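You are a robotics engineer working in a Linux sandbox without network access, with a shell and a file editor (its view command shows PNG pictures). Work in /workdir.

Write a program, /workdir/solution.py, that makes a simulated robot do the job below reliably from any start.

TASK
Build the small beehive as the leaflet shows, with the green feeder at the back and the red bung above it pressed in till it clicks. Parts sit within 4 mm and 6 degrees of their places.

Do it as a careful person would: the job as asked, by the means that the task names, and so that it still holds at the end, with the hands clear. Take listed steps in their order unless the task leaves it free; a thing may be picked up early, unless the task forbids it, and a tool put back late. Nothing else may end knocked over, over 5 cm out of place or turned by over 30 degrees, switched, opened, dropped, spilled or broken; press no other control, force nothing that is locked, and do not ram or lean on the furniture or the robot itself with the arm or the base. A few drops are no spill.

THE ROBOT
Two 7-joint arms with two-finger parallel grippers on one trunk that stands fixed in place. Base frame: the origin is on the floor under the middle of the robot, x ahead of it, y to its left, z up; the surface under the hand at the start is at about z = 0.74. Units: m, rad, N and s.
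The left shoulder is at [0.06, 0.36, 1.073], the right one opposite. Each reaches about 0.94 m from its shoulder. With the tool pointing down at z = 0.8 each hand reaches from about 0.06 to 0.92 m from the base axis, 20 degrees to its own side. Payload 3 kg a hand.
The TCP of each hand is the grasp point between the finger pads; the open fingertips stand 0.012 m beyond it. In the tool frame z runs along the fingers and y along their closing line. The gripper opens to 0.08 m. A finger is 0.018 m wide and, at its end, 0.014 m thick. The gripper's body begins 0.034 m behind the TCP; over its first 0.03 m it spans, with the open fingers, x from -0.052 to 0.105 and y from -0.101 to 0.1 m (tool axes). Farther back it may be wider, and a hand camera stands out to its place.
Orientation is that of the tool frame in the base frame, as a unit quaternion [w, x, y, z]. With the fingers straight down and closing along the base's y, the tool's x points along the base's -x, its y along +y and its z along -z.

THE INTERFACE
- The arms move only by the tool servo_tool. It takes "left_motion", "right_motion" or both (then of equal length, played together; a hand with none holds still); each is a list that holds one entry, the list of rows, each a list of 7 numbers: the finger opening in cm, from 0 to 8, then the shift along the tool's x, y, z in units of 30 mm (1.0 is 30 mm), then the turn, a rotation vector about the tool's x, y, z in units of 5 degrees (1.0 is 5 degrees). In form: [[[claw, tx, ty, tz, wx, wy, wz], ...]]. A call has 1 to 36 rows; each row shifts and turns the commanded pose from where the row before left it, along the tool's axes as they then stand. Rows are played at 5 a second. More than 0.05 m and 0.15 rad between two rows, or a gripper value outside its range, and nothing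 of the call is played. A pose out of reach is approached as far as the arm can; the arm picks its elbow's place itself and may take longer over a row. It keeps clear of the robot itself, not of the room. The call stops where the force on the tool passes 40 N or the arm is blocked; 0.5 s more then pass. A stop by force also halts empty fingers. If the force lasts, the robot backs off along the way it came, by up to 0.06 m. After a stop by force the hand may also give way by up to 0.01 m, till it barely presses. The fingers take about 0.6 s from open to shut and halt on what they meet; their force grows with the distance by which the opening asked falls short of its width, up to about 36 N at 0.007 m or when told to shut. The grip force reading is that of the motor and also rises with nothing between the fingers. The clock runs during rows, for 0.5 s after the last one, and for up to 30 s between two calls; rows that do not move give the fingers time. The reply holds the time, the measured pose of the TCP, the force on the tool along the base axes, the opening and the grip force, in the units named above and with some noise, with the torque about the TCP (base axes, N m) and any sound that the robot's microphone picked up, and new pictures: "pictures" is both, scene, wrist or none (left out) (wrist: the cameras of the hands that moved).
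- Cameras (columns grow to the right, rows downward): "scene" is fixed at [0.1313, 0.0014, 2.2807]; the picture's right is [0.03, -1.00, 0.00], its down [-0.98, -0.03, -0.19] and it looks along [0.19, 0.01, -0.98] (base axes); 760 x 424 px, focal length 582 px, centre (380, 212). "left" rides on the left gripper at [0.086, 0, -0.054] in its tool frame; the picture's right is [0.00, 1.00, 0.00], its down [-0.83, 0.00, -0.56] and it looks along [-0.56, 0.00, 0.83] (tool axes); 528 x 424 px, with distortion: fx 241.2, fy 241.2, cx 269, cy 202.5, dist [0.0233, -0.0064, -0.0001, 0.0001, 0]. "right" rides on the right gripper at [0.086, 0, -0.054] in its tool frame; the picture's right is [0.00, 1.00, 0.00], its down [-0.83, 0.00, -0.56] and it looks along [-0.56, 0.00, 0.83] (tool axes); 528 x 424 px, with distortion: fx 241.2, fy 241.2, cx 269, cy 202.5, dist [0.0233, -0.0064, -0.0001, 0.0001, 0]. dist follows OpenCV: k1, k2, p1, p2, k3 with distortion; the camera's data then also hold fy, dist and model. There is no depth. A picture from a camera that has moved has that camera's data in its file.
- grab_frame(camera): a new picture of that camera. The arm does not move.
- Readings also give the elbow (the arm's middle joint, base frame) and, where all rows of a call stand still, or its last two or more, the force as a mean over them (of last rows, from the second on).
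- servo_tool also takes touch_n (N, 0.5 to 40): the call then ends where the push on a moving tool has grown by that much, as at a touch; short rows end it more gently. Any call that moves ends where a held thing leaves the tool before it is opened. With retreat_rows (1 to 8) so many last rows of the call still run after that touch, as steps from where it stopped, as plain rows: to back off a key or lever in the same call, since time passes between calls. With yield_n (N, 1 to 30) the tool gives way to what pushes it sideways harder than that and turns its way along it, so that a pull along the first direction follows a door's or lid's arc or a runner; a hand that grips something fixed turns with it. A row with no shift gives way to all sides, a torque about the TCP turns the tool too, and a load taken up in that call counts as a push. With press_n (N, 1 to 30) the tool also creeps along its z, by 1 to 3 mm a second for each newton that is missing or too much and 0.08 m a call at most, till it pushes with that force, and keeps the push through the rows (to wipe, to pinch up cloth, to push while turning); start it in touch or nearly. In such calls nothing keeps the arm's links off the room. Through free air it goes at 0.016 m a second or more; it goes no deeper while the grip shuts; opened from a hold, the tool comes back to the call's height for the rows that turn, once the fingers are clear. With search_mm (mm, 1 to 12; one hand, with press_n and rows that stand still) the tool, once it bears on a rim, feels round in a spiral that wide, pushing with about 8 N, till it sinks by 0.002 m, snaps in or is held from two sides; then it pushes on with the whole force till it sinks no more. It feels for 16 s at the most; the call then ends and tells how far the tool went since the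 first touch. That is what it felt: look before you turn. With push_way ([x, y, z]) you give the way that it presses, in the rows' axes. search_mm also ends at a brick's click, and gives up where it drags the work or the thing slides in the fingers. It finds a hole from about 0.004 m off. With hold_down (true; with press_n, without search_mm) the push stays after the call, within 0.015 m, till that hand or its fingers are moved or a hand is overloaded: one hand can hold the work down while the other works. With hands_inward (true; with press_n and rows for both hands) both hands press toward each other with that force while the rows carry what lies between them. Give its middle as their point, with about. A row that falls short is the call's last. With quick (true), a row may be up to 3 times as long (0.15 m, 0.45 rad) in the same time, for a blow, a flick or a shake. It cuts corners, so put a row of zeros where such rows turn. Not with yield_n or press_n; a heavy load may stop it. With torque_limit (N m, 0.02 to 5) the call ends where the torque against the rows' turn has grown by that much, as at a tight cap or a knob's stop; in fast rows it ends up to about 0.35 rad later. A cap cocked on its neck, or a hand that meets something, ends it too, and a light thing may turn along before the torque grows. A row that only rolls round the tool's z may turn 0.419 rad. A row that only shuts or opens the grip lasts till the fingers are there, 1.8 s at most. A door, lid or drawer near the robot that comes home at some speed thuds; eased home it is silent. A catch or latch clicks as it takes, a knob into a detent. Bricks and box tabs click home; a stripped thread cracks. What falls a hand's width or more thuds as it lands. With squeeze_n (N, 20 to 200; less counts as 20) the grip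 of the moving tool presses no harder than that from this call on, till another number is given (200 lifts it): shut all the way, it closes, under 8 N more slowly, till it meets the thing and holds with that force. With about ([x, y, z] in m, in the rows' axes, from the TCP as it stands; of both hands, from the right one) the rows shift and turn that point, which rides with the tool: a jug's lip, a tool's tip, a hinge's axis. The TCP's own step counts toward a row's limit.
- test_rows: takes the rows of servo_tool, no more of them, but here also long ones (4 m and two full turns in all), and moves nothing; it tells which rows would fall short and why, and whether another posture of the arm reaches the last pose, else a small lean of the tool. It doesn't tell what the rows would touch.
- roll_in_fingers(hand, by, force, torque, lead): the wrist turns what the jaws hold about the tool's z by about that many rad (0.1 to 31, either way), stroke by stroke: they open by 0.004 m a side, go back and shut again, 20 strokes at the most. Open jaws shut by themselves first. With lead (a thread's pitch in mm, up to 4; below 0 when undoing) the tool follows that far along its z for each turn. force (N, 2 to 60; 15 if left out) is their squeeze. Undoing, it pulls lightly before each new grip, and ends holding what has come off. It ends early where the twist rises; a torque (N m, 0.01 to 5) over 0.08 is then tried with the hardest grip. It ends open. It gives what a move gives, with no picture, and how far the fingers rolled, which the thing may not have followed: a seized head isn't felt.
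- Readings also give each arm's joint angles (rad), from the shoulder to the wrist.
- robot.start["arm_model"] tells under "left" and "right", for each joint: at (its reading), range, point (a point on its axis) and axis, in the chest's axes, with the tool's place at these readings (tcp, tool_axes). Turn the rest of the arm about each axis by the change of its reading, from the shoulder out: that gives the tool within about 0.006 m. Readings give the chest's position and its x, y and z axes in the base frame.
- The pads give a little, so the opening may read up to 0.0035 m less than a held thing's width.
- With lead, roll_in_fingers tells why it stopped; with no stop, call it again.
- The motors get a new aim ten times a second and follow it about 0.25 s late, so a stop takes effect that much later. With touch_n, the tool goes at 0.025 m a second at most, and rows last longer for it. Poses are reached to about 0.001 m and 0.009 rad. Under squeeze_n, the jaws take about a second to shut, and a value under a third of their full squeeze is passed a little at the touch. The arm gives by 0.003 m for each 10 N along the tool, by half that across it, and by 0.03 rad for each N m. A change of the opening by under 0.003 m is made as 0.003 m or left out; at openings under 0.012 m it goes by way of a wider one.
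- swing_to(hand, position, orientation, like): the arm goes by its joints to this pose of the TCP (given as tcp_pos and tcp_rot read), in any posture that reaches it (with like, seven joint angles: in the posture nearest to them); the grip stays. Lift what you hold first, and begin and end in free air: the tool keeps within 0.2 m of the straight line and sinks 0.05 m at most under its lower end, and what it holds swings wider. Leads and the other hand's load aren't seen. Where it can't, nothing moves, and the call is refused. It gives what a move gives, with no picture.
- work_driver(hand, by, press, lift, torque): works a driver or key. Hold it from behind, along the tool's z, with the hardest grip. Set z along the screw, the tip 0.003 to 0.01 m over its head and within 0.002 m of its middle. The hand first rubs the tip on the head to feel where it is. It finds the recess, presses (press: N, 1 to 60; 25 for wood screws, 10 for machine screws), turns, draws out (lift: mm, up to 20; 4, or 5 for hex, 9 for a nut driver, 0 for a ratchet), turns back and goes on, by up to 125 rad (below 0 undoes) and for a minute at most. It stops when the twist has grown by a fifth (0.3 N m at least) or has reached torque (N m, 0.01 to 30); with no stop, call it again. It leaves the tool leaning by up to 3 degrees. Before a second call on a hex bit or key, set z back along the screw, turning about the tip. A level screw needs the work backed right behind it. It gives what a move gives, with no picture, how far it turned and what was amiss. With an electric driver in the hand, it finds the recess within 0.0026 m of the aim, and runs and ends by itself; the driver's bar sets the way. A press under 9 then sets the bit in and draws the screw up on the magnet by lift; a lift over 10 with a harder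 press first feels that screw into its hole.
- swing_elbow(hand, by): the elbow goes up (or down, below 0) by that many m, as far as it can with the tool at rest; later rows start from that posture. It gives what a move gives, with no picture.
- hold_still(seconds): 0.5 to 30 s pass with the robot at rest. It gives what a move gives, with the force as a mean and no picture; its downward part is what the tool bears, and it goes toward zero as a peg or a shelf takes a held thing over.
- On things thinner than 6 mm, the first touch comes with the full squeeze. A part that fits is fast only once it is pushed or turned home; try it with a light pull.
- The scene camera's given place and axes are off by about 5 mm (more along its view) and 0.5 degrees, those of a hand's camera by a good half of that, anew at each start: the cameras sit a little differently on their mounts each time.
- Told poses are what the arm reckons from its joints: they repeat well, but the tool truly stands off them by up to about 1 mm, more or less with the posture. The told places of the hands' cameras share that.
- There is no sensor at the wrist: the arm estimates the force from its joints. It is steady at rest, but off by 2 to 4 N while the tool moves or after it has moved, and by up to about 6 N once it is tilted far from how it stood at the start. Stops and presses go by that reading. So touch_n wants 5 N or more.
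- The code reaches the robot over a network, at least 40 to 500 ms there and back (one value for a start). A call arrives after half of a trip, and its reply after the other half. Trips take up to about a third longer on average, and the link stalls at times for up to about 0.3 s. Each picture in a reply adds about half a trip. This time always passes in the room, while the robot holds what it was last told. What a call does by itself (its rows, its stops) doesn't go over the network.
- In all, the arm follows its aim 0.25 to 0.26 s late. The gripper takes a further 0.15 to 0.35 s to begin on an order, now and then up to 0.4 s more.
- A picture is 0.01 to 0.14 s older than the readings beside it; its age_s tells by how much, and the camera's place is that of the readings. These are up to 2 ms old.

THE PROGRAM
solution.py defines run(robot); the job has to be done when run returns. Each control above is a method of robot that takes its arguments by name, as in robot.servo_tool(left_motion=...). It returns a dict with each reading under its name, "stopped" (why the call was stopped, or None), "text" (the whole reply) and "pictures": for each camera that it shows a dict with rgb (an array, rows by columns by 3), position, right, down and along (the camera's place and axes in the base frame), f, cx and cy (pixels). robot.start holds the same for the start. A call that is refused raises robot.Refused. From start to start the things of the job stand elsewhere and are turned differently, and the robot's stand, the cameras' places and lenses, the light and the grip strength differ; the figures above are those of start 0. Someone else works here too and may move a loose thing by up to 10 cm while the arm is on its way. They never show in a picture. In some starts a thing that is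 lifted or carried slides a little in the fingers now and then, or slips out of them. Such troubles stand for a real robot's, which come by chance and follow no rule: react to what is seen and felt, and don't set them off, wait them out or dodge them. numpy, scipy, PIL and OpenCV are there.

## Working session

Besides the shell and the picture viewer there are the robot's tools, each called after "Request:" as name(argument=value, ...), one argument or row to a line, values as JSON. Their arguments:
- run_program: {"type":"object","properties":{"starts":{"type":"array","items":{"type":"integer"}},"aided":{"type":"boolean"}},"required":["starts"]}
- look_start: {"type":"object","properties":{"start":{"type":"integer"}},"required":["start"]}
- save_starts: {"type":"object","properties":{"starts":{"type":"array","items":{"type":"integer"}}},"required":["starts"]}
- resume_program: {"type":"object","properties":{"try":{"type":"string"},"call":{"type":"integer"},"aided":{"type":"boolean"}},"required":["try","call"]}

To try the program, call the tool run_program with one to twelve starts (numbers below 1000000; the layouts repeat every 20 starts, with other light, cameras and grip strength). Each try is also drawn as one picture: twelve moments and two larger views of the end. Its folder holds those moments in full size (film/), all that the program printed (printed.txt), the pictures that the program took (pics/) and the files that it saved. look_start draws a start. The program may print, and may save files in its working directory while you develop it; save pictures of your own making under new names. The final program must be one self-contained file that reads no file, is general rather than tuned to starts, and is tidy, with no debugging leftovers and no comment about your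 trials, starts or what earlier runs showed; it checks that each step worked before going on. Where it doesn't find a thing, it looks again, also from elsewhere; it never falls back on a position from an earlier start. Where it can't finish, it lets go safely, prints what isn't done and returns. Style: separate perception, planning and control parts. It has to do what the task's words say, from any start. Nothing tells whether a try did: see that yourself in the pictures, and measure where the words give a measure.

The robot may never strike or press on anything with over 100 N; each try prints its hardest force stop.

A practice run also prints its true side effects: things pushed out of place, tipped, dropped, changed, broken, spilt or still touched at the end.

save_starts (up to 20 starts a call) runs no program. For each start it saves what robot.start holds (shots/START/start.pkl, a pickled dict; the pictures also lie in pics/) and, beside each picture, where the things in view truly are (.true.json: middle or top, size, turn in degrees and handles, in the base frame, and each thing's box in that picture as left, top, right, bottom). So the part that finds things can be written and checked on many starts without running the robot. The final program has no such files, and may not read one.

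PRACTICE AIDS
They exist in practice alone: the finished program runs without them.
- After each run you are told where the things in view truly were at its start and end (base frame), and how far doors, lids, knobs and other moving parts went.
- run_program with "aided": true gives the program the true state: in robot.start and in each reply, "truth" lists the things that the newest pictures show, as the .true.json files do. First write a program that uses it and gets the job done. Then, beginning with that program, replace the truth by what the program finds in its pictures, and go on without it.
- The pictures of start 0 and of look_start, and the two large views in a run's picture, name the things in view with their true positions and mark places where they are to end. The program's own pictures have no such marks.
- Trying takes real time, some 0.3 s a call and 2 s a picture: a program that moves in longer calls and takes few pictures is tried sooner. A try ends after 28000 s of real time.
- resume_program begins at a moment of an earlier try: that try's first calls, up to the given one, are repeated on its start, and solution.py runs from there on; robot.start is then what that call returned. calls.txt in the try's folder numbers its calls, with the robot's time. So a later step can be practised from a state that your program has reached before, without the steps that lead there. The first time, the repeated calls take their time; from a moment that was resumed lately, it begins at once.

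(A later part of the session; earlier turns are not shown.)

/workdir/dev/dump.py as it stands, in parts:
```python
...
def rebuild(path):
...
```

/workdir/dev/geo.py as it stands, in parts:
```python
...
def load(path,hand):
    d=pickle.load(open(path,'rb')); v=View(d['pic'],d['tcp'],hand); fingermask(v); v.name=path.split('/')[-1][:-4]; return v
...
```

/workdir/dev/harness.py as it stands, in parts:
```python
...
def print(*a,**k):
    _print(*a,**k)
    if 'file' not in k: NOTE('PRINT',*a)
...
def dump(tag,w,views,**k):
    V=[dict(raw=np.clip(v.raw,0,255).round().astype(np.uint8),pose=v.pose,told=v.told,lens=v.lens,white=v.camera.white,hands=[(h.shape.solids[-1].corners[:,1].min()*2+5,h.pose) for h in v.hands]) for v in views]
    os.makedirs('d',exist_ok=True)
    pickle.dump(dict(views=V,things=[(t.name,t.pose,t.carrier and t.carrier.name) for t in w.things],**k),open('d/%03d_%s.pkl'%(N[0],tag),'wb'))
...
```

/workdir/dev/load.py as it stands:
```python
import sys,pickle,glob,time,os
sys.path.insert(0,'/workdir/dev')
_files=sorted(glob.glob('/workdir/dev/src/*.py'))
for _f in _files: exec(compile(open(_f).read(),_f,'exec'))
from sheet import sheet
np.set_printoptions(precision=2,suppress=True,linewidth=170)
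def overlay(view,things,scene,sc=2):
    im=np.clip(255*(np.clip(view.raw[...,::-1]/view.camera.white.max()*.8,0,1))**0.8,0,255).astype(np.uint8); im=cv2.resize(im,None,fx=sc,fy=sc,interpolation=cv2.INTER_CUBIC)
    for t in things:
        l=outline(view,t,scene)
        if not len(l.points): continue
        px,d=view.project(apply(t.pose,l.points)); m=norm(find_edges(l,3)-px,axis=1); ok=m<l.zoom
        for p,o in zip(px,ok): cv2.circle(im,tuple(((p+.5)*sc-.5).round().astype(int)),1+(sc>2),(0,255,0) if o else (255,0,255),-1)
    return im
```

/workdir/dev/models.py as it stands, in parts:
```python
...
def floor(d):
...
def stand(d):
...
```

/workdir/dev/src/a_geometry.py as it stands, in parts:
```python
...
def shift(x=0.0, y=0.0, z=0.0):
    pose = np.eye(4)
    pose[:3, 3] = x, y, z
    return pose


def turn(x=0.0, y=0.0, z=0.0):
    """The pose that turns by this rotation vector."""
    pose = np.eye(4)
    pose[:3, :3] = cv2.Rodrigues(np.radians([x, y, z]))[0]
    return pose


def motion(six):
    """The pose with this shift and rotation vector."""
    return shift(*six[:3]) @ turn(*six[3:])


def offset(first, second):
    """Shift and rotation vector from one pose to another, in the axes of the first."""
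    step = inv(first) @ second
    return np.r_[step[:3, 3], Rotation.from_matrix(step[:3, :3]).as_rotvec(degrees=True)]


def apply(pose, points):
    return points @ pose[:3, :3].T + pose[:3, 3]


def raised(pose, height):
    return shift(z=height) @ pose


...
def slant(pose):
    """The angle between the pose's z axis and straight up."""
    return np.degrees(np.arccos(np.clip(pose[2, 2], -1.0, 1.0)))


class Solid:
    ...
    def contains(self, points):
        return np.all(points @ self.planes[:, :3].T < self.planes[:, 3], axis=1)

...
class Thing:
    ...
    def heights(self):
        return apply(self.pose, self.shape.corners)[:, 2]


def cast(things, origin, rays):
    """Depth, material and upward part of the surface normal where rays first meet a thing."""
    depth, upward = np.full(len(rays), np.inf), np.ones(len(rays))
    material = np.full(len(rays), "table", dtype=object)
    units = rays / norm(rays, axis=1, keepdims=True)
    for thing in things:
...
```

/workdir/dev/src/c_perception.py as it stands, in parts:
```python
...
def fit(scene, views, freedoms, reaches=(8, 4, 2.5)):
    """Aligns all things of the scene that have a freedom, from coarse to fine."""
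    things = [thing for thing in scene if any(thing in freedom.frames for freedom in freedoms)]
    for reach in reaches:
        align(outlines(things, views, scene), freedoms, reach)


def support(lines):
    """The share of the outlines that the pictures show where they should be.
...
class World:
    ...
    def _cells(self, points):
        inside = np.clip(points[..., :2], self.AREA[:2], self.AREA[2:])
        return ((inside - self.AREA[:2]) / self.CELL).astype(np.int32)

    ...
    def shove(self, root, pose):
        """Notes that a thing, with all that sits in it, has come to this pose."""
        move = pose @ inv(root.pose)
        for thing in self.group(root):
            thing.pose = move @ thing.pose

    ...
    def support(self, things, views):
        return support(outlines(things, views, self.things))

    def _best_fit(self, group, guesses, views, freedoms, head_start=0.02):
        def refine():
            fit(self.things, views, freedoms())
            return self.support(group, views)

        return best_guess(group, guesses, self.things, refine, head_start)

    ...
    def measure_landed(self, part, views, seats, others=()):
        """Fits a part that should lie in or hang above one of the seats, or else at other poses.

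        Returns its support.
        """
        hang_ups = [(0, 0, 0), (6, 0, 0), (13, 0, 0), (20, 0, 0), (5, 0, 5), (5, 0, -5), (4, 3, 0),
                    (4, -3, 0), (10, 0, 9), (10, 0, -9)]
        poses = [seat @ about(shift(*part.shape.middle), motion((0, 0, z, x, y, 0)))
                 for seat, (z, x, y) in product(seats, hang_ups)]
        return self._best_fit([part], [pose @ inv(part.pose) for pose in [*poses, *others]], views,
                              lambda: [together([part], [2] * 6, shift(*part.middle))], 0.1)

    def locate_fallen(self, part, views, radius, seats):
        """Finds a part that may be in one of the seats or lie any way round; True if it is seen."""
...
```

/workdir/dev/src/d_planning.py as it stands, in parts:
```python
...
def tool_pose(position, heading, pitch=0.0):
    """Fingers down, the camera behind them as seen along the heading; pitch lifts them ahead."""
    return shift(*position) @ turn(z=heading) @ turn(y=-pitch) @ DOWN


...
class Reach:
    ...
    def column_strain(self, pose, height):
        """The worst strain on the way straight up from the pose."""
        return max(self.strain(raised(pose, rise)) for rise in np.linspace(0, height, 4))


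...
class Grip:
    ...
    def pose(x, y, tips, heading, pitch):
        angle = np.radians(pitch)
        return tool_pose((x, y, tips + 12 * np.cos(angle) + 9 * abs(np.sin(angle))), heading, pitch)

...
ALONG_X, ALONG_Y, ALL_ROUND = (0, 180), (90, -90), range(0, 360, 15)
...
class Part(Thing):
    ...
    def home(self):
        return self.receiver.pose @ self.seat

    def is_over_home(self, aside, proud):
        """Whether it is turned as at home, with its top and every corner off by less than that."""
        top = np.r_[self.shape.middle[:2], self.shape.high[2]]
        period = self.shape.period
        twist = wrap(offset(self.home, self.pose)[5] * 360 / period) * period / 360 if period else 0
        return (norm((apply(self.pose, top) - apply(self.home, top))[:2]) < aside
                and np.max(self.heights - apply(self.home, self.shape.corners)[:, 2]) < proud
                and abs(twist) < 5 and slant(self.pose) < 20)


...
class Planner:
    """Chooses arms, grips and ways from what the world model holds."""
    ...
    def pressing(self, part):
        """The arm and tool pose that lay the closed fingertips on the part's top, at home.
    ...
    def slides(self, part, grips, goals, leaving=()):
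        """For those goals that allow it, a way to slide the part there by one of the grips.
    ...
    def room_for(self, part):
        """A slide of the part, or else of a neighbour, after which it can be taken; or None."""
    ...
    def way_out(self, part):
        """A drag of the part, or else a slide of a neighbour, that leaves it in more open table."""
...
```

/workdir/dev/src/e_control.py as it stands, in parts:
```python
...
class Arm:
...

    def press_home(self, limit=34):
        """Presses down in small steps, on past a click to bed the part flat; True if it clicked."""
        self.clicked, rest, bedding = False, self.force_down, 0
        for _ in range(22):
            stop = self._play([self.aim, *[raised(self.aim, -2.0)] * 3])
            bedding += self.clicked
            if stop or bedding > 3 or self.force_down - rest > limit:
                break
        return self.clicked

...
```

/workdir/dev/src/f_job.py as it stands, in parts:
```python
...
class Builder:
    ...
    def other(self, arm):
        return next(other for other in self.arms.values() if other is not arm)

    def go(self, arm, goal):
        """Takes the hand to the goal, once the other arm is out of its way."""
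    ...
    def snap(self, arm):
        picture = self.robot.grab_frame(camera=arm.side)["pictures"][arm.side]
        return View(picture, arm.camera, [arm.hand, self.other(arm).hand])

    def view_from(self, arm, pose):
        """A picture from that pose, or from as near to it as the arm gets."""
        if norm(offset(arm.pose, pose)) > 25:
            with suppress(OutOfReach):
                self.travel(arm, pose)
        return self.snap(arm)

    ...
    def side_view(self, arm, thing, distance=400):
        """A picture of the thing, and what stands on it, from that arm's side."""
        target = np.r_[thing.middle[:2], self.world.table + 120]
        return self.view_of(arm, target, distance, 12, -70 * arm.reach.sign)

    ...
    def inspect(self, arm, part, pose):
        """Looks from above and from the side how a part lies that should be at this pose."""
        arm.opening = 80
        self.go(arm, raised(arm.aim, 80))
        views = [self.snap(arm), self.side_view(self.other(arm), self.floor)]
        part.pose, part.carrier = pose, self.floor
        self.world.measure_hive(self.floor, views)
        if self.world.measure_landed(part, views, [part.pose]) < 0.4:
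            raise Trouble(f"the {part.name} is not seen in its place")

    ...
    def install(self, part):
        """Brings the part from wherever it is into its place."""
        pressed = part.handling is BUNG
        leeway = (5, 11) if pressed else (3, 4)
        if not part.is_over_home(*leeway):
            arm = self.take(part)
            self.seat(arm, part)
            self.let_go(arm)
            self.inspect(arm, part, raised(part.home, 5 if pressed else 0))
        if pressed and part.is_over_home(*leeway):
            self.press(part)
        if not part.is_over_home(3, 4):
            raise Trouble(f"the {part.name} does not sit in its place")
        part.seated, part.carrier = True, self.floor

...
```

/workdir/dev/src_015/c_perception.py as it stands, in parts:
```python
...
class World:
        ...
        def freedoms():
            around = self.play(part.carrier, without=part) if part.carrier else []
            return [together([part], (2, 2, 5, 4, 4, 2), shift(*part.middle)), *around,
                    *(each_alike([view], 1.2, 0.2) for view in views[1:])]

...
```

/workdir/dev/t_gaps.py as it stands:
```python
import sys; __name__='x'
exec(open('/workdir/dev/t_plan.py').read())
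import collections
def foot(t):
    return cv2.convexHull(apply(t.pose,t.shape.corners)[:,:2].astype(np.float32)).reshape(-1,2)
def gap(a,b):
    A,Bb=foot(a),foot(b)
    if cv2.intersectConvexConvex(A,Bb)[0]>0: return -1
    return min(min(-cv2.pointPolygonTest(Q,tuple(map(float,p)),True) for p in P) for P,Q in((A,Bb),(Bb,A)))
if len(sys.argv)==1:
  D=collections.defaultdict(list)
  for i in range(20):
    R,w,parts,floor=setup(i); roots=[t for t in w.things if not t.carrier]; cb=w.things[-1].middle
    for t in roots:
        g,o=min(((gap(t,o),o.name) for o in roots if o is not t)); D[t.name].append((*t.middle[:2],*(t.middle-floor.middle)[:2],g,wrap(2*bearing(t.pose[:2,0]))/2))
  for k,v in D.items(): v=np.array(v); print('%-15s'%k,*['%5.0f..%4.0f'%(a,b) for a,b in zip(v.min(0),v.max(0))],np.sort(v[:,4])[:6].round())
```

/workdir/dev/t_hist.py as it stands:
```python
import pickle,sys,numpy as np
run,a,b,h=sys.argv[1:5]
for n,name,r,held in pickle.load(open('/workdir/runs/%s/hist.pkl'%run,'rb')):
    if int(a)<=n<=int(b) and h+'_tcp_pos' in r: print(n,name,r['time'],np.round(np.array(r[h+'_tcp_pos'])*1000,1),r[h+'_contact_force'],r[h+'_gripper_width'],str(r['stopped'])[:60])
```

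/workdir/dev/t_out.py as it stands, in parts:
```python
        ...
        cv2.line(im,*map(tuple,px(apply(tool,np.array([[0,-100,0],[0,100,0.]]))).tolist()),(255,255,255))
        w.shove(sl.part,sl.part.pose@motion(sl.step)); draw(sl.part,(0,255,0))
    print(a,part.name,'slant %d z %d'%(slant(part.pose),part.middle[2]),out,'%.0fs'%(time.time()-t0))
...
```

View /workdir/runs/031_start16/film.png

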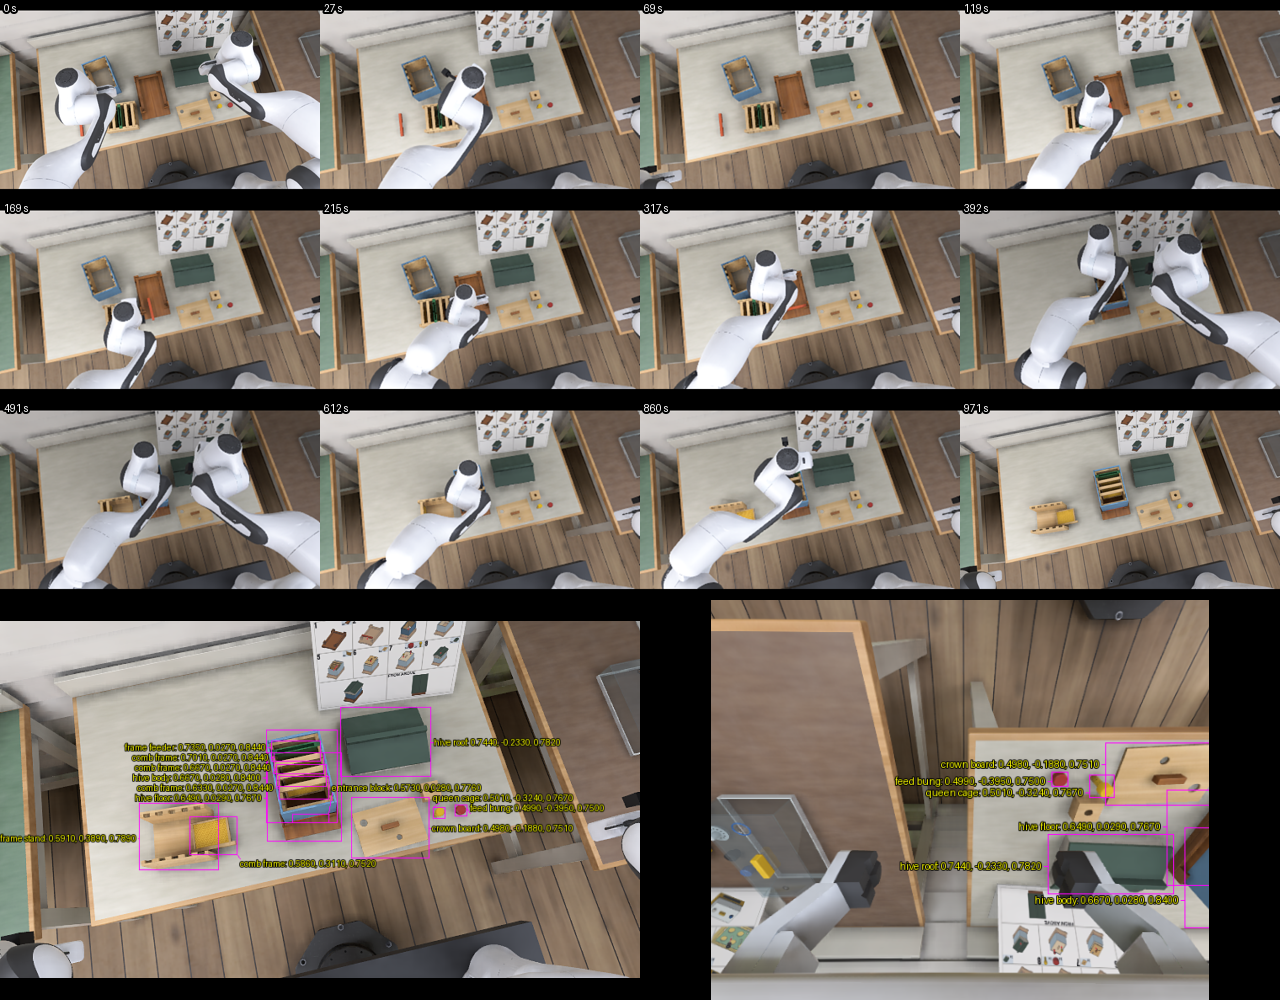

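```bash
cd /workdir/dev; python - <<'E'
p='src/c_perception.py'; s=open(p).read()
s=s.replace('''    def _best_fit(self, group, guesses, views, freedoms, head_start=0.02):
        def refine():
            fit(self.things, views, freedoms())
            return self.support(group, views)
''','''    def _best_fit(self, group, guesses, views, freedoms, head_start=0.02, possible=lambda: True):
        def refine():
            fit(self.things, views, freedoms())
            return self.support(group, views) if possible() else 0.0
''')
s=s.replace('''        Returns its support.
        """
        hang_ups =''','''        Returns its support.
        """
        def possible():
            return (any(norm((seat - part.pose)[:3, 3] * (1, 1, 0.3)) < 12 for seat in seats)
                    or not any(part.intrudes(thing) for thing in self.things if thing is not part))

        hang_ups =''').replace('''shift(*part.middle))], 0.1)
''','''shift(*part.middle))], 0.1, possible)
''')
open(p,'w').write(s)
p='src/a_geometry.py'; s=open(p).read()
s=s.replace('''        return apply(self.pose, self.shape.corners)[:, 2]
''','''        return apply(self.pose, self.shape.corners)[:, 2]

    def intrudes(self, other):
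        """Whether a good share of this thing lies well inside the other."""
        points, normals, _ = self.shape.skin
        inner = apply(inv(other.pose) @ self.pose, (points - 2.5 * normals)[:300])
        return np.any([solid.contains(inner) for solid in other.shape.solids], axis=0).mean() > 0.08
''')
open(p,'w').write(s)
E
cat > t_refind.py <<'E'
"""re-runs locate_fallen on all dumps of the given runs; prints where the result differs"""
import sys; _a=sys.argv[1:]; __name__='x'
exec(open('/workdir/dev/dump.py').read())
for run in _a:
  seen=[]
  for f in sorted(glob.glob(run+'/d/*_fallen.pkl')):
    w,V,t,d=rebuild(f); key=(t.name,*(t.middle//8))
    if key in seen or not d.get('args'): continue
    seen.append(key); st=sorted(glob.glob(run+'/d/*_state_*.pkl')); u=pickle.load(open(st[0],'rb'))['outline'] if st else None
    w.usable=u if u is not None and u.dtype==bool else np.ones((276,164),bool)
    m,s=t.middle,w.support([t],V); t.pose=d['before'][d['i']]; r=w.locate_fallen(t,V,*d['args'])
    if norm(t.middle-m)>2 or (s>=.5)!=r: print(f[-30:],t.name,m,'%.2f'%s,'->',r,t.middle,round(slant(t.pose)),'%.2f'%w.support([t],V),flush=True)
  print(run[-11:],len(seen),end='; ')
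E
python t_refind.py ../runs/031_start16; (python t_refind.py ../runs/020_start{1,3,5,6,9}  > /tmp/a.txt 2>&1 &  python t_refind.py ../runs/020_start1?  > /tmp/b.txt 2>&1; wait); cat /tmp/a.txt /tmp/b.txt
```

```text
s/031_start16/d/362_fallen.pkl comb frame [680.78  17.67 782.19] 0.76 -> True [584.36 311.31 751.96] 88 0.76
031_start16 4; /020_start1 3; /020_start3 0; /020_start5 1; /020_start6 6; /020_start9 5; 020_start13 1; 020_start14 5; 020_start15 3; 020_start16 6; s/020_start18/d/184_fallen.pkl comb frame [526.19 210.13 793.87] 0.86 -> True [679.05 165.22 783.  ] 0 0.25
s/020_start18/d/321_fallen.pkl comb frame [679.09 165.22 782.64] 0.25 -> True [679.16 165.15 783.  ] 0 0.25
020_start18 3; 
```

Request:
resume_program(
  try="runs/020_start16",
  call=332,
  aided=true,
)

```text
start 16: the program ran to its end; ended at 1436 s after 343 calls; force stops 0; side effects: none; picture: runs/032_start16/film.png
truly, at the start (base frame, m): hive floor middle [0.649, 0.029, 0.767], turned -90.0 degrees; entrance block middle [0.575, 0.454, 0.748], turned 178.0 degrees; hive body middle [0.8, 0.286, 0.796], turned 100.0 degrees; comb frame middle [0.562, 0.286, 0.793], turned -4.0 degrees; comb frame middle [0.559, 0.252, 0.793], turned -4.0 degrees; comb frame middle [0.554, 0.185, 0.793], turned -4.0 degrees; comb frame middle [0.552, 0.151, 0.793], turned -4.0 degrees; frame feeder middle [0.557, 0.219, 0.793], turned -4.0 degrees; crown board middle [0.498, -0.188, 0.751], turned 3.0 degrees; queen cage middle [0.501, -0.324, 0.767], turned 37.0 degrees; hive roof middle [0.744, -0.233, 0.782], turned 177.0 degrees; feed bung middle [0.499, -0.395, 0.75], turned -97.0 degrees; cage block middle [0.57, -0.325, 0.755], turned -90.0 degrees; frame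 stand middle [0.557, 0.219, 0.789], turned -4.0 degrees; leaflet middle [0.972, -0.286, 0.873], turned -95.0 degrees
truly, at the end (base frame, m): hive floor middle [0.649, 0.029, 0.767], turned -90.0 degrees; entrance block middle [0.573, 0.028, 0.776], turned 90.0 degrees; hive body middle [0.666, 0.028, 0.84], turned 90.0 degrees; comb frame middle [0.666, 0.027, 0.844], turned -90.0 degrees; crown board middle [0.665, 0.027, 0.901], turned -90.0 degrees; queen cage middle [0.501, -0.324, 0.767], turned 37.0 degrees; hive roof middle [0.744, -0.233, 0.782], turned 177.0 degrees; feed bung middle [0.734, -0.002, 0.901], turned -95.0 degrees; frame stand middle [0.591, 0.389, 0.789], turned -4.0 degrees
Trouble: the comb frame is not where it was.
Trouble: the bung did not click.
Trouble: the bung did not click.
Trouble: the bung did not click.
Trouble: the bung did not click.
Trouble: the bung did not click.
Trouble: the bung did not click.
Trouble: the bung did not click.
Trouble: the bung did not click.
Stopped gave up on the bung
```

```bash
cd /workdir/runs; cut -c1-200 032_start16/log.txt | head -50; cat ../dev/t_plan.py ../dev/t_random.py
```

```text
332    0 RESUME /workdir/runs/020_start16/d/332_state_find.pkl 0.0
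338  721 locate floor True 0.78 [648.4  29.2 767.1] -90.1 0.9s
338  721 locate frame stand True 0.57 [588.8 238.7 788.9] 176.1 0.2s
338  721 landed comb frame 0.73 [-133.3   28.7  -41.6   86.   -10.8    7. ] 3.5s
338  721 fallen comb frame True [583.8 163.6 762.6] 86 5.3s
338  721 plan comb frame None 0.2s
338  721 room_for comb frame None 0.0s
338  721 way_out comb frame ('frame stand', 'left', 13.5, array([64.5,  0. , 84. ]), 0, array([ -0., 150.,   0.]), array([ 0., -0., -0.])) 3.2s
340  736 locate frame stand True 0.56 [589.1 238.6 788.7] 176.0 1.0s
347  749 held frame stand 0.84 [ 0.1 -0.   0.1  0.1 -0.1 -0.2] 0.4s
351  761 plan comb frame ('left', 6.3, array([-63.5,   4. ,  81. ]), 90) 1.0s
355  770 locate comb frame False 0.0 [583.8 163.6 762.6] -92.2 0.7s
355  770 PRINT Trouble: the comb frame is not where it was.
362  786 locate floor True 0.8 [648.5  29.1 766.9] -90.1 1.2s
362  786 locate frame stand True 0.54 [589.6 388.6 788.6] 176.3 0.2s
362  786 landed comb frame 0.8 [280.3 -28.8 -50.5 -89.1   0.5  -0.8] 2.9s
362  786 fallen comb frame True [584.2 309.2 751.7] 89 4.6s
362  786 plan comb frame ('left', 8.6, array([-63.5,  -4. ,  81. ]), 90) 1.0s
365  799 locate comb frame True 0.76 [584.2 309.6 751.3] 89.2 0.3s
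372  812 held comb frame 0.6 [-0.5  0.1  0.1 -0.1 -0.1 -0.1] 0.2s
379  832 held comb frame 0.65 [ 0.7  0.3 -0.6 -0.   0.5 -0.5] 0.2s
386  843 held comb frame 0.83 [-1.2  0.1  0.1  0.  -0.5  0.1] 0.2s
394  860 held comb frame 0.89 [-0.5  0.4 -0.  -0.1 -0.4  0.2] 0.0s
394  860 hive floor 0.77 [ 1.8  0.2  0.  -0.2 -0.1  0.3] entrance block [572.1  27.1 775.4] 0.4s
396  867   lowered comb frame [ -0.1   0.1 -15.8  -0.1  -0.1   0.1] 16
397  867 held comb frame 0.87 [ 0.3  0.   0.2 -0.  -0.5  0. ] 0.0s
404  877 hive floor 0.79 [-0.4  0.  -0.2  0.  -0.  -0.1] entrance block [572.1  27.7 775.1] 0.9s
404  877 landed comb frame 0.84 [-0.  -3.7  0.3 -2.1  0.4 -0.1] 0.8s
404  877 plan crown board ('right', 0.4, array([ 0. ,  0. , 19.5]), 0) 0.0s
406  882 hive floor 0.87 [-0.3  1.9  0.3  0.2 -0.1 -0.1] entrance block [573.8  28.2 775. ] 0.5s
406  882 plan crown board ('right', 0.4, array([ 0. ,  0. , 19.5]), 0) 0.0s
409  890 locate crown board True 0.9 [ 497.4 -187.5  751.1] 3.0 0.5s
419  909 held crown board 0.82 [ 0.3  0.2 -0.2 -0.3  0.1 -0.2] 0.4s
424  920 held crown board 0.77 [-0.9  0.5 -0.3 -0.3  0.1 -0. ] 0.0s
428  928   lowered crown board [ 0.2  0.4 -0.3 -0.1 -0.1  0.1] 0
429  928 held crown board 0.85 [-0.3  0.1  0.1 -0.   0.  -0. ] 0.1s
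436  936 hive floor 0.82 [-0.9 -0.8  0.1 -0.   0.   0. ] entrance block [573.   29.1 775.1] 0.7s
436  936 landed crown board 0.91 [-0.7 -1.2  0.4 -0.   0.4  0. ] 0.1s
436  936 plan bung ('right', 2.3, array([ 0. ,  0. , 22.1]), 12) 0.4s
439  944 locate bung True 0.9 [ 498.9 -394.9  748.9] 0.0 0.1s
446  957 held bung 0.76 [-0.8  0.1 -0.4  0.  -0.1  0. ] 0.0s
451  969 held bung 0.79 [-0.8  0.2 -0.4  0.  -0.1 -0. ] 0.0s
451  969 hive floor 0.9 [-0.2 -0.9  0.3 -0.   0.   0.2] entrance block [572.2  28.9 775.5] 0.4s
453  973   lowered bung [-1.1 -0.3 -5.2 -0.1  0.2 -0. ] 0
454  973 held bung 0.78 [-0.1  0.  -0.   0.  -0.1 -0. ] 0.0s
460  979 hive floor 0.86 [ 0.3 -0.2 -0.4  0.  -0.1 -0.2] bung [733.9  -0.9 903.7] 0.7s
460  979 landed bung 0.9 [-0.  -0.1  5.  -0.6 -0.1 -0.2] 0.1s
481 1009 hive floor 0.82 [-0.4  0.5 -0.3  0.  -0.1  0. ] bung [735.6   0.3 898.4] 0.7s
481 1009 landed bung 0.87 [-0.4  0.7  1.9 -7.2 -3.4  0.2] 0.7s
481 1009 PRINT Trouble: the bung did not click.
from load import *
from layouts import things
MAP={'floor':'hive floor','body':'hive body','roof':'hive roof','bung':'feed bung'}
def setup(i):
    st=pickle.load(open(f'/workdir/shots/{i}/start.pkl','rb')); R={s:Reach(s,st) for s in('left','right')}
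    T={x['name']:x for x in things(i)}; groups,parts=kit(740); w=World()
    for g in groups:
        if g[0].name=='queen cage' and 'queen cage' not in T: T['queen cage']=dict(centre=[.5,-.45],yaw=0)
        x=T[MAP.get(g[0].name,g[0].name)]; M=shift(*1000*np.array(x['centre'][:2]))@turn(z=x['yaw'])@shift(*-g[0].shape.middle[:2])
        for t in g: t.pose=M@t.pose
        w.things+=g
    return R,w,parts,groups[0][0]
if __name__=='__main__':
  for i in map(int,sys.argv[1:]) if sys.argv[1:] else range(20):
    R,w,parts,floor=setup(i); out=[]; t0=time.time(); P=Planner(R,w); cb=w.things[-1].middle
    w.table_outline=np.array([(cb[0]-160,cb[1]-130),(cb[0]+550,cb[1]-130),(cb[0]+550,cb[1]+950),(cb[0]-160,cb[1]+950)],np.float32)
    for p in parts:
        g=P.grasp(p)
        if not g:
            sl=P.room_for(p); out.append('[%s]'%(sl and '%s %s'%(sl.part.name[-5:],offset(sl.part.pose,sl.way[-1])[[0,1,5]].round())))
            if sl: w.shove(sl.part,sl.way[-1]); g=P.grasp(p)
        out.append('NONE' if not g else '%s%.1f'%(g.side[0],g.cost)+('p%d'%round(180-slant(g.grip.pose)) if slant(g.grip.pose)<179 else '')+('(%d,%d)'%tuple(g.grip.pose[:2,3]) if norm(g.grip.pose[:2,3])>1 else ''))
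        p.pose=p.home; p.carrier=floor
    print(i,' '.join(out),'%.1fs'%(time.time()-t0))
exec(open('/workdir/dev/t_gaps.py').read())
L=[]
for i in range(20):
    R,w,parts,floor=setup(i); cb=w.things[-1].middle*(1,1,0); L.append((cb,{t.name:(t.middle-cb,bearing(t.pose[:2,0])) for t in w.things if not t.carrier}))
def randomised(seed):
    rng=np.random.default_rng(seed); R,w,parts,floor=setup(rng.integers(20)); cb=L[rng.integers(20)][0]
    roots=[t for t in w.things if not t.carrier]; roots.sort(key=lambda t:-t.shape.radius-1000*(t.name=='cage block'))
    while True:
        done=[]
        for t in roots:
            for k in range(60):
                p,y=L[rng.integers(19)][1][t.name]; fixed=t.name=='cage block'
                p=p+cb+(0 if fixed else rng.uniform(-25,25,3)); y+=0 if fixed else rng.uniform(-8,8)
                w.shove(t,shift(*p[:2],740)@turn(z=y)@shift(*-t.shape.middle[:2]))
                if all(gap(t,o)>=15 for o in done): done.append(t); break
            else: break
        else: break
    w.table_outline=np.array([(cb[0]-160,cb[1]-130),(cb[0]+550,cb[1]-130),(cb[0]+550,cb[1]+950),(cb[0]-160,cb[1]+950)],np.float32)
    return R,w,parts,floor
if sys.argv[1]!='lib':
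  bad=0; slides=collections.Counter()
  for seed in range(int(sys.argv[1]),int(sys.argv[2])):
    R,w,parts,floor=randomised(seed); P=Planner(R,w); out=[]
    for p in parts:
        for k in range(3):
            if g:=P.grasp(p): break
            sl=P.room_for(p); slides[p.name,sl and sl.part.name]+=1
            if not sl: break
            w.shove(sl.part,sl.way[-1])
        if not g: out.append('%s at %s holds %d'%(p.name,p.middle.round(),len(P.holds(p,p.handling.grips))))
        p.pose=p.home; p.carrier=floor
    side,tool=P.pressing(parts[-3])
    if R[side].column_strain(tool,130)==np.inf: out.append('press')
    if out: bad+=1; print(seed,'floor',floor.middle.round(),round(bearing(floor.pose[:2,0])),out,flush=True)
  print('bad',bad,dict(slides))
```

```bash
cd /workdir/dev; python t_hist.py 032_start16 461 476 left; python t_hist.py 032_start16 461 476 right | head -20; cut -c1-170 ../runs/032_start16/log.txt | sed -n 48,75p;  python - <<'E'
import pickle,numpy as np
H=pickle.load(open('/workdir/runs/032_start16/hist.pkl','rb'))
for n,name,r,held in H:
    if 460<=n<=505:
        for t in r.get('truth',[]):
            if t['name'] in('feed bung',): print(n,t['centre'],t.get('tilt'))
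    if n in (466,470): print(r['left_tcp_rot'],r['right_tcp_rot'])
E
```

```text
461 servo_tool 982.3 [ 585.6  209.6 1102.3] [-2.5, 1.9, 1.2] 0.0232 None
462 servo_tool 983.8 [ 585.6  209.4 1102.3] [-2.6, 2.0, 1.2] 0.0232 None
463 servo_tool 985.7 [ 585.5  209.4 1102.3] [-2.7, 2.0, 1.1] 0.0232 stopped in row 6 (right hand): the force on the tool changed
464 servo_tool 987.0 [ 585.5  209.4 1102.4] [-2.7, 2.0, 1.1] 0.0232 None
465 servo_tool 988.3 [ 585.4  209.4 1102.5] [-2.7, 2.0, 1.2] 0.0232 None
466 servo_tool 989.6 [ 585.3  209.4 1102.5] [-2.8, 2.1, 1.1] 0.0232 None
467 servo_tool 991.0 [ 585.3  209.4 1102.5] [-2.8, 2.0, 1.1] 0.0232 None
468 servo_tool 992.3 [ 585.2  209.5 1102.5] [-2.8, 2.0, 1.2] 0.0232 None
469 servo_tool 993.6 [ 585.2  209.4 1102.6] [-2.8, 2.0, 1.2] 0.0232 None
470 servo_tool 994.9 [ 585.2  209.4 1102.6] [-2.8, 2.1, 1.2] 0.0232 None
471 servo_tool 996.2 [ 585.1  209.5 1102.6] [-2.8, 1.9, 1.2] 0.0232 None
472 servo_tool 997.5 [ 585.1  209.5 1102.6] [-2.7, 1.9, 1.2] 0.0232 None
473 servo_tool 998.9 [ 585.1  209.5 1102.7] [-2.7, 1.9, 1.1] 0.0232 None
474 servo_tool 1000.1 [ 585.1  209.5 1102.7] [-2.8, 1.8, 1.0] 0.0232 None
475 servo_tool 1001.5 [ 585.   209.6 1102.7] [-2.9, 1.8, 1.2] 0.0232 None
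476 servo_tool 1002.8 [ 584.9  209.6 1102.8] [-2.8, 1.9, 1.2] 0.0232 None
461 servo_tool 982.3 [739.3   2.3 956.4] [-1.5, 0.4, 1.3] 0.0 None
462 servo_tool 983.8 [739.4   2.3 946.9] [-0.2, 0.5, 1.1] 0.0 None
463 servo_tool 985.7 [739.4   2.  928.2] [-0.7, 0.8, 1.4] 0.0 stopped in row 6 (right hand): the force on the tool changed
464 servo_tool 987.0 [739.5   2.1 928.2] [-1.2, 0.6, 4.6] 0.0 None
465 servo_tool 988.3 [739.6   2.1 928.1] [-2.2, 0.2, 7.6] 0.0 None
466 servo_tool 989.6 [739.9   2.4 927.9] [-2.0, 0.4, 10.2] 0.0 None
467 servo_tool 991.0 [739.9   2.4 927.8] [-0.7, 1.2, 12.7] 0.0 None
468 servo_tool 992.3 [740.3   2.5 927.4] [-1.2, 1.3, 14.4] 0.0 None
469 servo_tool 993.6 [740.7   2.6 927.1] [-0.9, 1.5, 16.9] 0.0 None
470 servo_tool 994.9 [741.    2.9 926.8] [0.7, 1.1, 19.3] 0.0 None
471 servo_tool 996.2 [741.3   3.  926.5] [0.9, 2.4, 22.1] 0.0 None
472 servo_tool 997.5 [742.    3.3 925.9] [1.3, 2.9, 22.8] 0.0 None
473 servo_tool 998.9 [742.    3.3 925.8] [1.3, 1.9, 26.2] 0.0 None
474 servo_tool 1000.1 [742.6   3.8 925.3] [1.2, 1.9, 28.2] 0.0 None
475 servo_tool 1001.5 [742.6   3.7 925.3] [0.5, 2.8, 30.1] 0.0 None
476 servo_tool 1002.8 [742.6   3.7 925.3] [-0.5, 2.3, 33.1] 0.0 None
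481 1009 hive floor 0.82 [-0.4  0.5 -0.3  0.  -0.1  0. ] bung [735.6   0.3 898.4] 0.7s
481 1009 landed bung 0.87 [-0.4  0.7  1.9 -7.2 -3.4  0.2] 0.7s
481 1009 PRINT Trouble: the bung did not click.
488 1030 locate floor True 0.84 [648.5  28.7 767.4] -90.0 1.2s
488 1030 landed bung 0.92 [-0.3 -0.1  2.9 -8.8 -4.7  0. ] 0.1s
488 1030 fallen bung True [734.   -1.  901.6] 10 1.9s
509 1070 hive floor 0.82 [-0.6  0.6 -0.7 -0.1 -0.1  0.2] bung [735.3  -0.3 898.4] 0.8s
509 1070 landed bung 0.87 [-0.5  1.1  1.4 -6.4 -3.4  0. ] 0.8s
509 1070 PRINT Trouble: the bung did not click.
516 1088 locate floor True 0.6 [650.4  28.9 767. ] -90.2 1.2s
516 1088 landed bung 0.65 [-0.4  0.2  3.2 -7.1 -4.8  0.2] 4.5s
516 1088 fallen bung True [735.5  -1.2 901.4] 9 6.4s
536 1129 hive floor 0.81 [-0.4 -1.1 -0.4 -0.2 -0.1  0.4] bung [735.6  -0.2 898. ] 0.8s
536 1129 landed bung 0.87 [-0.5  1.1  1.2 -6.8 -3.3 -0.3] 0.8s
536 1129 PRINT Trouble: the bung did not click.
543 1147 locate floor True 0.62 [650.1  29.  767. ] -90.2 1.3s
543 1147 landed bung 0.75 [-0.7  0.3  2.7 -8.3 -4.5 -0. ] 4.4s
543 1147 fallen bung True [735.4  -1.  901. ] 9 6.2s
563 1188 hive floor 0.75 [-0.5 -1.4 -0.1 -0.1 -0.   0.3] bung [733.2  -1.3 898.2] 0.8s
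563 1188 landed bung 0.88 [-0.5  0.9  1.4 -6.7 -3.1 -0.4] 0.1s
563 1188 PRINT Trouble: the bung did not click.
570 1205 locate floor True 0.57 [650.3  28.9 766.8] -90.3 1.4s
570 1205 landed bung 0.63 [-0.6 -0.1  2.8 -8.6 -4.1 -0. ] 4.8s
570 1205 fallen bung True [735.2  -1.8 901. ] 9 7.0s
590 1247 hive floor 0.8 [-0.7 -1.3 -0.1 -0.3 -0.1  0.5] bung [735.2  -0.6 898.1] 0.8s
590 1247 landed bung 0.91 [-0.3  0.8  1.2 -6.5 -3.2 -0.4] 0.1s
590 1247 PRINT Trouble: the bung did not click.
597 1264 locate floor True 0.61 [650.3  28.9 767. ] -90.3 1.3s
460 [0.734, -0.002, 0.905] 0
461 [0.734, -0.002, 0.905] 0
462 [0.734, -0.002, 0.905] 0
463 [0.734, -0.002, 0.905] 1
464 [0.734, -0.002, 0.905] 1
465 [0.734, -0.002, 0.905] 1
466 [0.734, -0.001, 0.904] 2
[0.086, 0.568, 0.816, -0.058] [0.072, -0.258, 0.963, 0.018]
467 [0.734, -0.001, 0.904] 2
468 [0.734, -0.001, 0.904] 4
469 [0.734, -0.001, 0.904] 5
470 [0.735, -0.001, 0.903] 6
[0.086, 0.568, 0.816, -0.058] [0.076, -0.258, 0.963, 0.018]
471 [0.735, -0.001, 0.903] 8
472 [0.735, -0.001, 0.903] 10
473 [0.735, -0.001, 0.903] 10
474 [0.735, -0.001, 0.902] 12
475 [0.735, -0.001, 0.902] 12
476 [0.735, -0.001, 0.902] 12
477 [0.735, -0.001, 0.902] 12
478 [0.735, -0.001, 0.902] 12
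479 [0.735, -0.001, 0.902] 12
480 [0.735, -0.001, 0.902] 12
481 [0.735, -0.001, 0.902] 12
482 [0.735, -0.001, 0.902] 12
483 [0.735, -0.001, 0.902] 12
484 [0.735, -0.001, 0.902] 12
485 [0.735, -0.001, 0.902] 12
486 [0.735, -0.001, 0.902] 12
487 [0.735, -0.001, 0.902] 12
488 [0.735, -0.001, 0.902] 12
489 [0.735, -0.001, 0.902] 12
490 [0.735, -0.001, 0.902] 12
491 [0.735, -0.001, 0.902] 12
492 [0.735, -0.001, 0.902] 12
493 [0.735, -0.001, 0.902] 12
494 [0.735, -0.001, 0.902] 12
495 [0.735, -0.001, 0.902] 12
496 [0.735, -0.001, 0.902] 12
497 [0.735, -0.001, 0.902] 12
498 [0.735, -0.001, 0.902] 12
499 [0.735, -0.001, 0.902] 12
500 [0.735, -0.001, 0.902] 12
501 [0.735, -0.001, 0.902] 12
502 [0.735, -0.001, 0.902] 12
503 [0.735, -0.001, 0.902] 12
504 [0.735, -0.001, 0.902] 12
505 [0.735, -0.001, 0.902] 12
```

```bash
cd /workdir/dev; grep -n -A9 "def pressing" src_020/d_planning.py; cat t_bung.py; cat > t_press.py <<'E'
import pickle,glob,re,numpy as np
from scipy.spatial.transform import Rotation as R
for run in sorted(glob.glob('/workdir/runs/0[123]*')):
    try: H={h[0]:h[2] for h in pickle.load(open(run+'/hist.pkl','rb'))}; L=open(run+'/log.txt').read()
    except Exception: continue
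    for m in re.finditer(r'(?m)^ *(\d+) +\d+ +stop (\w+).*snap',L):
        n,h=int(m[1]),m[2]; r=H[n-1]
        if r[h+'_gripper_width']>.003: continue
        q=r[h+'_tcp_rot']; z=R.from_quat([*q[1:],q[0]]).as_matrix()[:,2]
        T=lambda k:[t for t in H.get(k,{}).get('truth',[]) if t['name']=='feed bung']
        t0=T(n-1); t1=T(n+7)
        print(run[-12:].split('/')[-1],'lean %2.0f F %4.1f'%(np.degrees(np.arccos(-z[2])),r[h+'_contact_force'][2]),t0 and t0[0].get('tilt'),t1 and t1[0].get('tilt'),t0 and (np.array(r[h+'_tcp_pos'][:2])+z[:2]*.012-t0[0]['centre'][:2]).round(3)*1000,end=' | ')
E
python t_press.py
```

```text
279:    def pressing(self, part):
280-        """The arm and tool pose that lay the closed fingertips on the part's top, at home."""
281-        top = apply(part.home, np.array([0, 0, part.shape.high[2]]))
282-        tools = [tool_pose(top, heading, pitch) @ shift(z=-12)
283-                 for heading, pitch in product(ALL_ROUND, (0, 8, -8))]
284-        return min(product(self.reaches, tools), key=lambda choice: (
285-            5 * lean_cost(choice[1]) + self.reaches[choice[0]].column_strain(choice[1], 130)))
286-
287-    def slides(self, part, goals):
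288-        """For those goals that allow it, a way to slide the part there over the table."""
import pickle,numpy as np,sys,re
from scipy.spatial.transform import Rotation as R
for run in sys.argv[1:]:
    try: H=pickle.load(open(run+'/hist.pkl','rb')); L=open(run+'/log.txt').read()
    except Exception: continue
    m=re.search(r'(\d+) +\d+ +stop (left|right) .*snap',L)
    if not m: continue
    n=int(m[1]); r=[h for h in H if h[0]==n][0][2]; w,x,y,z=r[m[2]+'_tcp_rot']; a=R.from_quat([x,y,z,w]).as_matrix()
    T=[(h[0],t) for h in H for t in h[2].get('truth') or [] if t['name']=='feed bung']
    if not T: continue
    print(run[5:],'pitch %.0f'%np.degrees(np.arccos(-a[2,2])),'F %.0f'%r[m[2]+'_contact_force'][2],'tilts',[t.get('tilt') for k,t in T if n-6<=k<=n+1],'end',T[-1][1]['centre'],T[-1][1].get('tilt'))
018_start0 lean  0 F 18.8 1 1 [-0. -0.] | 018_start1 lean  0 F 20.3 0 0 [-1.  0.] | 018_start10 lean  0 F 26.9 0 0 [1. 0.] | 018_start11 lean  0 F 18.5 0 0 [3. 0.] | 018_start12 lean  0 F 24.5 0 0 [1. 0.] | 018_start17 lean  0 F 16.8 1 1 [ 0. -1.] | 018_start2 lean  0 F 22.2 0 0 [-1. -1.] | 018_start3 lean  0 F 19.1 0 0 [-0.  0.] | 018_start4 lean  0 F 21.1 0 0 [1. 1.] | 018_start5 lean  0 F 20.9 0 0 [ 1. -0.] | 018_start6 lean  0 F 21.2 0 0 [0. 0.] | 018_start8 lean  0 F 21.0 1 1 [ 1. -1.] | 020_start2 lean  0 F 18.6 0 0 [-1. -1.] | 020_start7 lean  0 F 19.7 0 0 [1. 1.] | 021_start100 lean  0 F 24.5 0 0 [ 0. -0.] | 021_start107 lean  0 F 19.3 0 0 [ 1. -0.] | 021_start109 lean  0 F 18.8 0 0 [1. 1.] | 021_start113 lean  0 F 17.9 0 0 [-1. -1.] | 021_start114 lean  0 F 23.9 0 0 [0. 0.] | 021_start115 lean  0 F 17.2 0 0 [ 0. -1.] | 021_start116 lean  8 F 29.6 8 6 [-1. -2.] | 021_start119 lean  0 F 18.7 0 0 [ 2. -1.] | 022_start116 lean  9 F 20.8 8 [] [5. 7.] | 023_start116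 lean  8 F 17.9 4 [] [7. 3.] | 024_start116 lean 12 F 21.7 6 [] [4. 6.] | 028_start6 lean  0 F 24.4 0 0 [0. 1.] | 029_start14 lean  0 F 16.6 0 0 [0. 0.] | 
```

```bash
cd /workdir/dev; python - <<'E'
p='src/d_planning.py'; s=open(p).read()
old=s[s.index('    def pressing(self, part):'):s.index('    def slides(self, part')]
new='''    def pressing(self, part):
        """The arm and tool pose that lay the closed fingertips on the part's top, at home.

        A leaning tool tilts the part, so it leans only as much as the arm's reach demands.
        """
        def cost(choice):
            side, tool = choice
            return 180 - slant(tool) + self.reaches[side].column_strain(tool, 45)

        top = apply(part.home, np.array([0, 0, part.shape.high[2]]))
        tools = [tool_pose(top, heading, pitch) @ shift(-pitch / 3, 0, -12)
                 for heading, pitch in product(ALL_ROUND, range(-12, 13, 3))]
        return min(product(self.reaches, tools), key=cost)

'''
s=s.replace(old,new)
s=s.replace('''    def is_over_home(self, aside, proud):
        """Whether it is turned as at home, with its top and every corner off by less than that."""''','''    def is_over_home(self, aside, proud, tilt=20):
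        """Whether it is turned as at home, with top, corners and tilt off by less than that."""''').replace("abs(twist) < 5 and slant(self.pose) < 20)","abs(twist) < 5 and slant(self.pose) < tilt)")
open(p,'w').write(s)
p='src/f_job.py'; s=open(p).read()
s=s.replace('''        self.go(arm, raised(arm.aim, 80))
        views = [self.snap(arm), self.side_view(self.other(arm), self.floor)]
''','''        views = [self.view_from(arm, raised(arm.aim, 80)),
                 self.side_view(self.other(arm), self.floor)]
''').replace("leeway = (5, 11) if pressed else (3, 4)","leeway = (5, 11, 6) if pressed else (3, 4)")
open(p,'w').write(s)
p='src/e_control.py'; s=open(p).read()
s=s.replace("limit=34","limit=36")
open(p,'w').write(s)

# update the offline planner checks
p='t_plan.py'; s=open(p).read()
s=s.replace("    w.table_outline=np.array([(cb[0]-160,cb[1]-130),(cb[0]+550,cb[1]-130),(cb[0]+550,cb[1]+950),(cb[0]-160,cb[1]+950)],np.float32)\n","    usable(w,cb)\n")
s=s.replace("if __name__","def usable(w,cb):\n    w.usable=np.zeros((276,164),bool); (c0,r0),(c1,r1)=w._cells(np.array([cb[:2]+(-160,-130),cb[:2]+(400,950)])); w.usable[r0:r1,c0:c1]=True\nif __name__")
s=s.replace("offset(sl.part.pose,sl.way[-1])[[0,1,5]]","sl.step[[0,1,5]]").replace("sl.way[-1]","sl.part.pose@motion(sl.step)")
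s=s.replace("    print(i,","    side,tool=P.pressing(parts[-3]); out.append('PRESS %s %.0f'%(side[0],180-slant(tool)))\n    print(i,")
open(p,'w').write(s)
p='t_random.py'; s=open(p).read()
s=s.replace("    w.table_outline=np.array([(cb[0]-160,cb[1]-130),(cb[0]+550,cb[1]-130),(cb[0]+550,cb[1]+950),(cb[0]-160,cb[1]+950)],np.float32)\n","    usable(w,cb)\n")
s=s.replace("sl.way[-1]","sl.part.pose@motion(sl.step)").replace("sl=P.room_for(p);","sl=P.room_for(p) or P.way_out(p);").replace("column_strain(tool,130)==np.inf: out.append('press')","column_strain(tool,45)==np.inf: out.append('press')\n    slides['pitch',round(180-slant(tool))]+=1")
s=s.replace("P=Planner(R,w); out=[]\n","P=Planner(R,w); out=[]; stand=parts[2].carrier\n    if apply(inv(stand.pose),floor.middle)[1]>0: w.shove(stand,stand.pose@turn(z=180))\n")
open(p,'w').write(s)
E
head -12 t_gaps.py; python t_plan.py | cut -c1-220
```

```text
import sys; __name__='x'
exec(open('/workdir/dev/t_plan.py').read())
import collections
def foot(t):
    return cv2.convexHull(apply(t.pose,t.shape.corners)[:,:2].astype(np.float32)).reshape(-1,2)
def gap(a,b):
    A,Bb=foot(a),foot(b)
    if cv2.intersectConvexConvex(A,Bb)[0]>0: return -1
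    return min(min(-cv2.pointPolygonTest(Q,tuple(map(float,p)),True) for p in P) for P,Q in((A,Bb),(Bb,A)))
if len(sys.argv)==1:
  D=collections.defaultdict(list)
  for i in range(20):
0 l1.9 l0.2(-64,0) l4.0 l3.8 l2.0 l3.8 l2.2 l0.4 l3.5 r2.2 l0.7 PRESS l 0 2.4s
1 l1.7 l0.2(-64,0) l3.9 l3.7 l1.9 l3.7 l2.1 l3.1p12 r3.2p12 r2.7p12 l0.7 PRESS l 0 2.1s
2 l1.8 l0.8(0,-94) l3.9 l3.7 l1.9 l4.4p12 l3.0(-25,0) l0.6 r3.0p12 r4.0 l0.5 PRESS l 0 2.5s
3 [body [-2. 40. -0.]] l2.2(13,0) l0.2(-64,0) l3.9 l3.7 l1.9 l3.7 l2.1 r0.5 r4.9p24 r3.3p24 r0.4 PRESS l 0 2.7s
4 [block [ 39. -10.   0.]] l3.5(38,0) l0.2(-64,0) l4.5p12 l4.3p12 l2.5p12 l4.4p12 r3.3 l1.9 r3.1p24 l3.4 r0.5 PRESS l 0 2.8s
5 l1.8 l0.2(64,0) l3.9 l3.7 l1.9 l3.7 l2.1 l0.7 r3.1p12 r3.5 l1.3p12 PRESS l 0 2.1s
6 l2.1(-13,0) l0.2(-64,0) l3.9 l3.7 l1.9 l3.7 l2.1 r0.5 r2.0 r2.6p12 r0.4 PRESS l 0 2.0s
7 l1.8 l0.3(64,0) l3.9 l3.7 l1.9 l3.7 l2.2 r0.3 r1.9 r1.9 r0.2 PRESS r 0 2.0s
8 l4.0(-26,0) l0.1(-64,0) l4.5p12 l4.3p12 l2.5p12 l4.4p12 l3.6p12 l1.4p12 r2.9p12 r2.6 l0.9 PRESS l 0 2.1s
9 l1.8 l0.3(-64,0) l3.9 l3.7 l1.9 l3.7 l2.1 l0.6 r3.5p12 r3.9 l0.7 PRESS l 0 2.1s
10 l1.7 l0.2(64,0) l3.9 l3.7 l1.9 l3.7 [stand [19. 35. -0.]] l2.6 l0.4 r3.0 r3.1 l0.3 PRESS l 0 2.8s
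11 l3.0(-26,0) l0.2(64,0) l4.5p12 l4.4p12 l2.5p12 l5.4p12(-25,0) r4.7(-25,0) r0.8 r2.8p12 l1.7 r0.7 PRESS l 0 2.2s
12 l1.9 l0.8(0,94) l3.9 l3.7 l1.9 l6.2p24(-25,0) l6.3p24(-40,0) l0.8 r2.7 r3.5 r1.4p12 PRESS l 0 2.0s
13 [block [-23.  33.   0.]] l3.0(-38,0) l0.2(-64,0) l3.9 l3.6 l1.9 l3.7 l2.1 l0.4 r5.1p24 r4.7p24 l0.2 PRESS l 0 3.7s
14 l1.8 l0.2(64,0) l3.9 l3.7 l1.9 l4.5(-25,0) l4.6p12(-25,0) l0.5 r3.2 r3.5 r1.2 PRESS l 0 2.3s
15 l3.9(13,0) l0.2(64,0) l4.0 l3.7 l1.9 l3.7 l2.2 r0.4 r2.2 l2.6p12 r0.3 PRESS l 0 2.3s
16 l2.0 l0.2(64,0) l4.5 l3.7 l1.9 l4.5(-25,0) l3.0(-25,0) r0.5 r2.4p12 r2.0 r0.4 PRESS r 0 2.2s
17 l1.8 l0.2(64,0) l3.9 l3.7 l1.9 l3.7 l6.9p24(-40,0) l0.5 r2.8 r2.2 r1.5p12 PRESS l 0 2.1s
18 l2.0 l0.3(64,0) l3.9 l3.7 l1.9 l3.7 l3.0(-25,0) r0.6 r2.4 r1.8 r0.5 PRESS l 0 2.1s
19 l4.1(-26,0) l0.2(64,0) l3.9 l3.7 l1.9 l3.7 l2.1 r0.7 r2.2 r2.9p12 r0.6 PRESS l 0 2.2s
```

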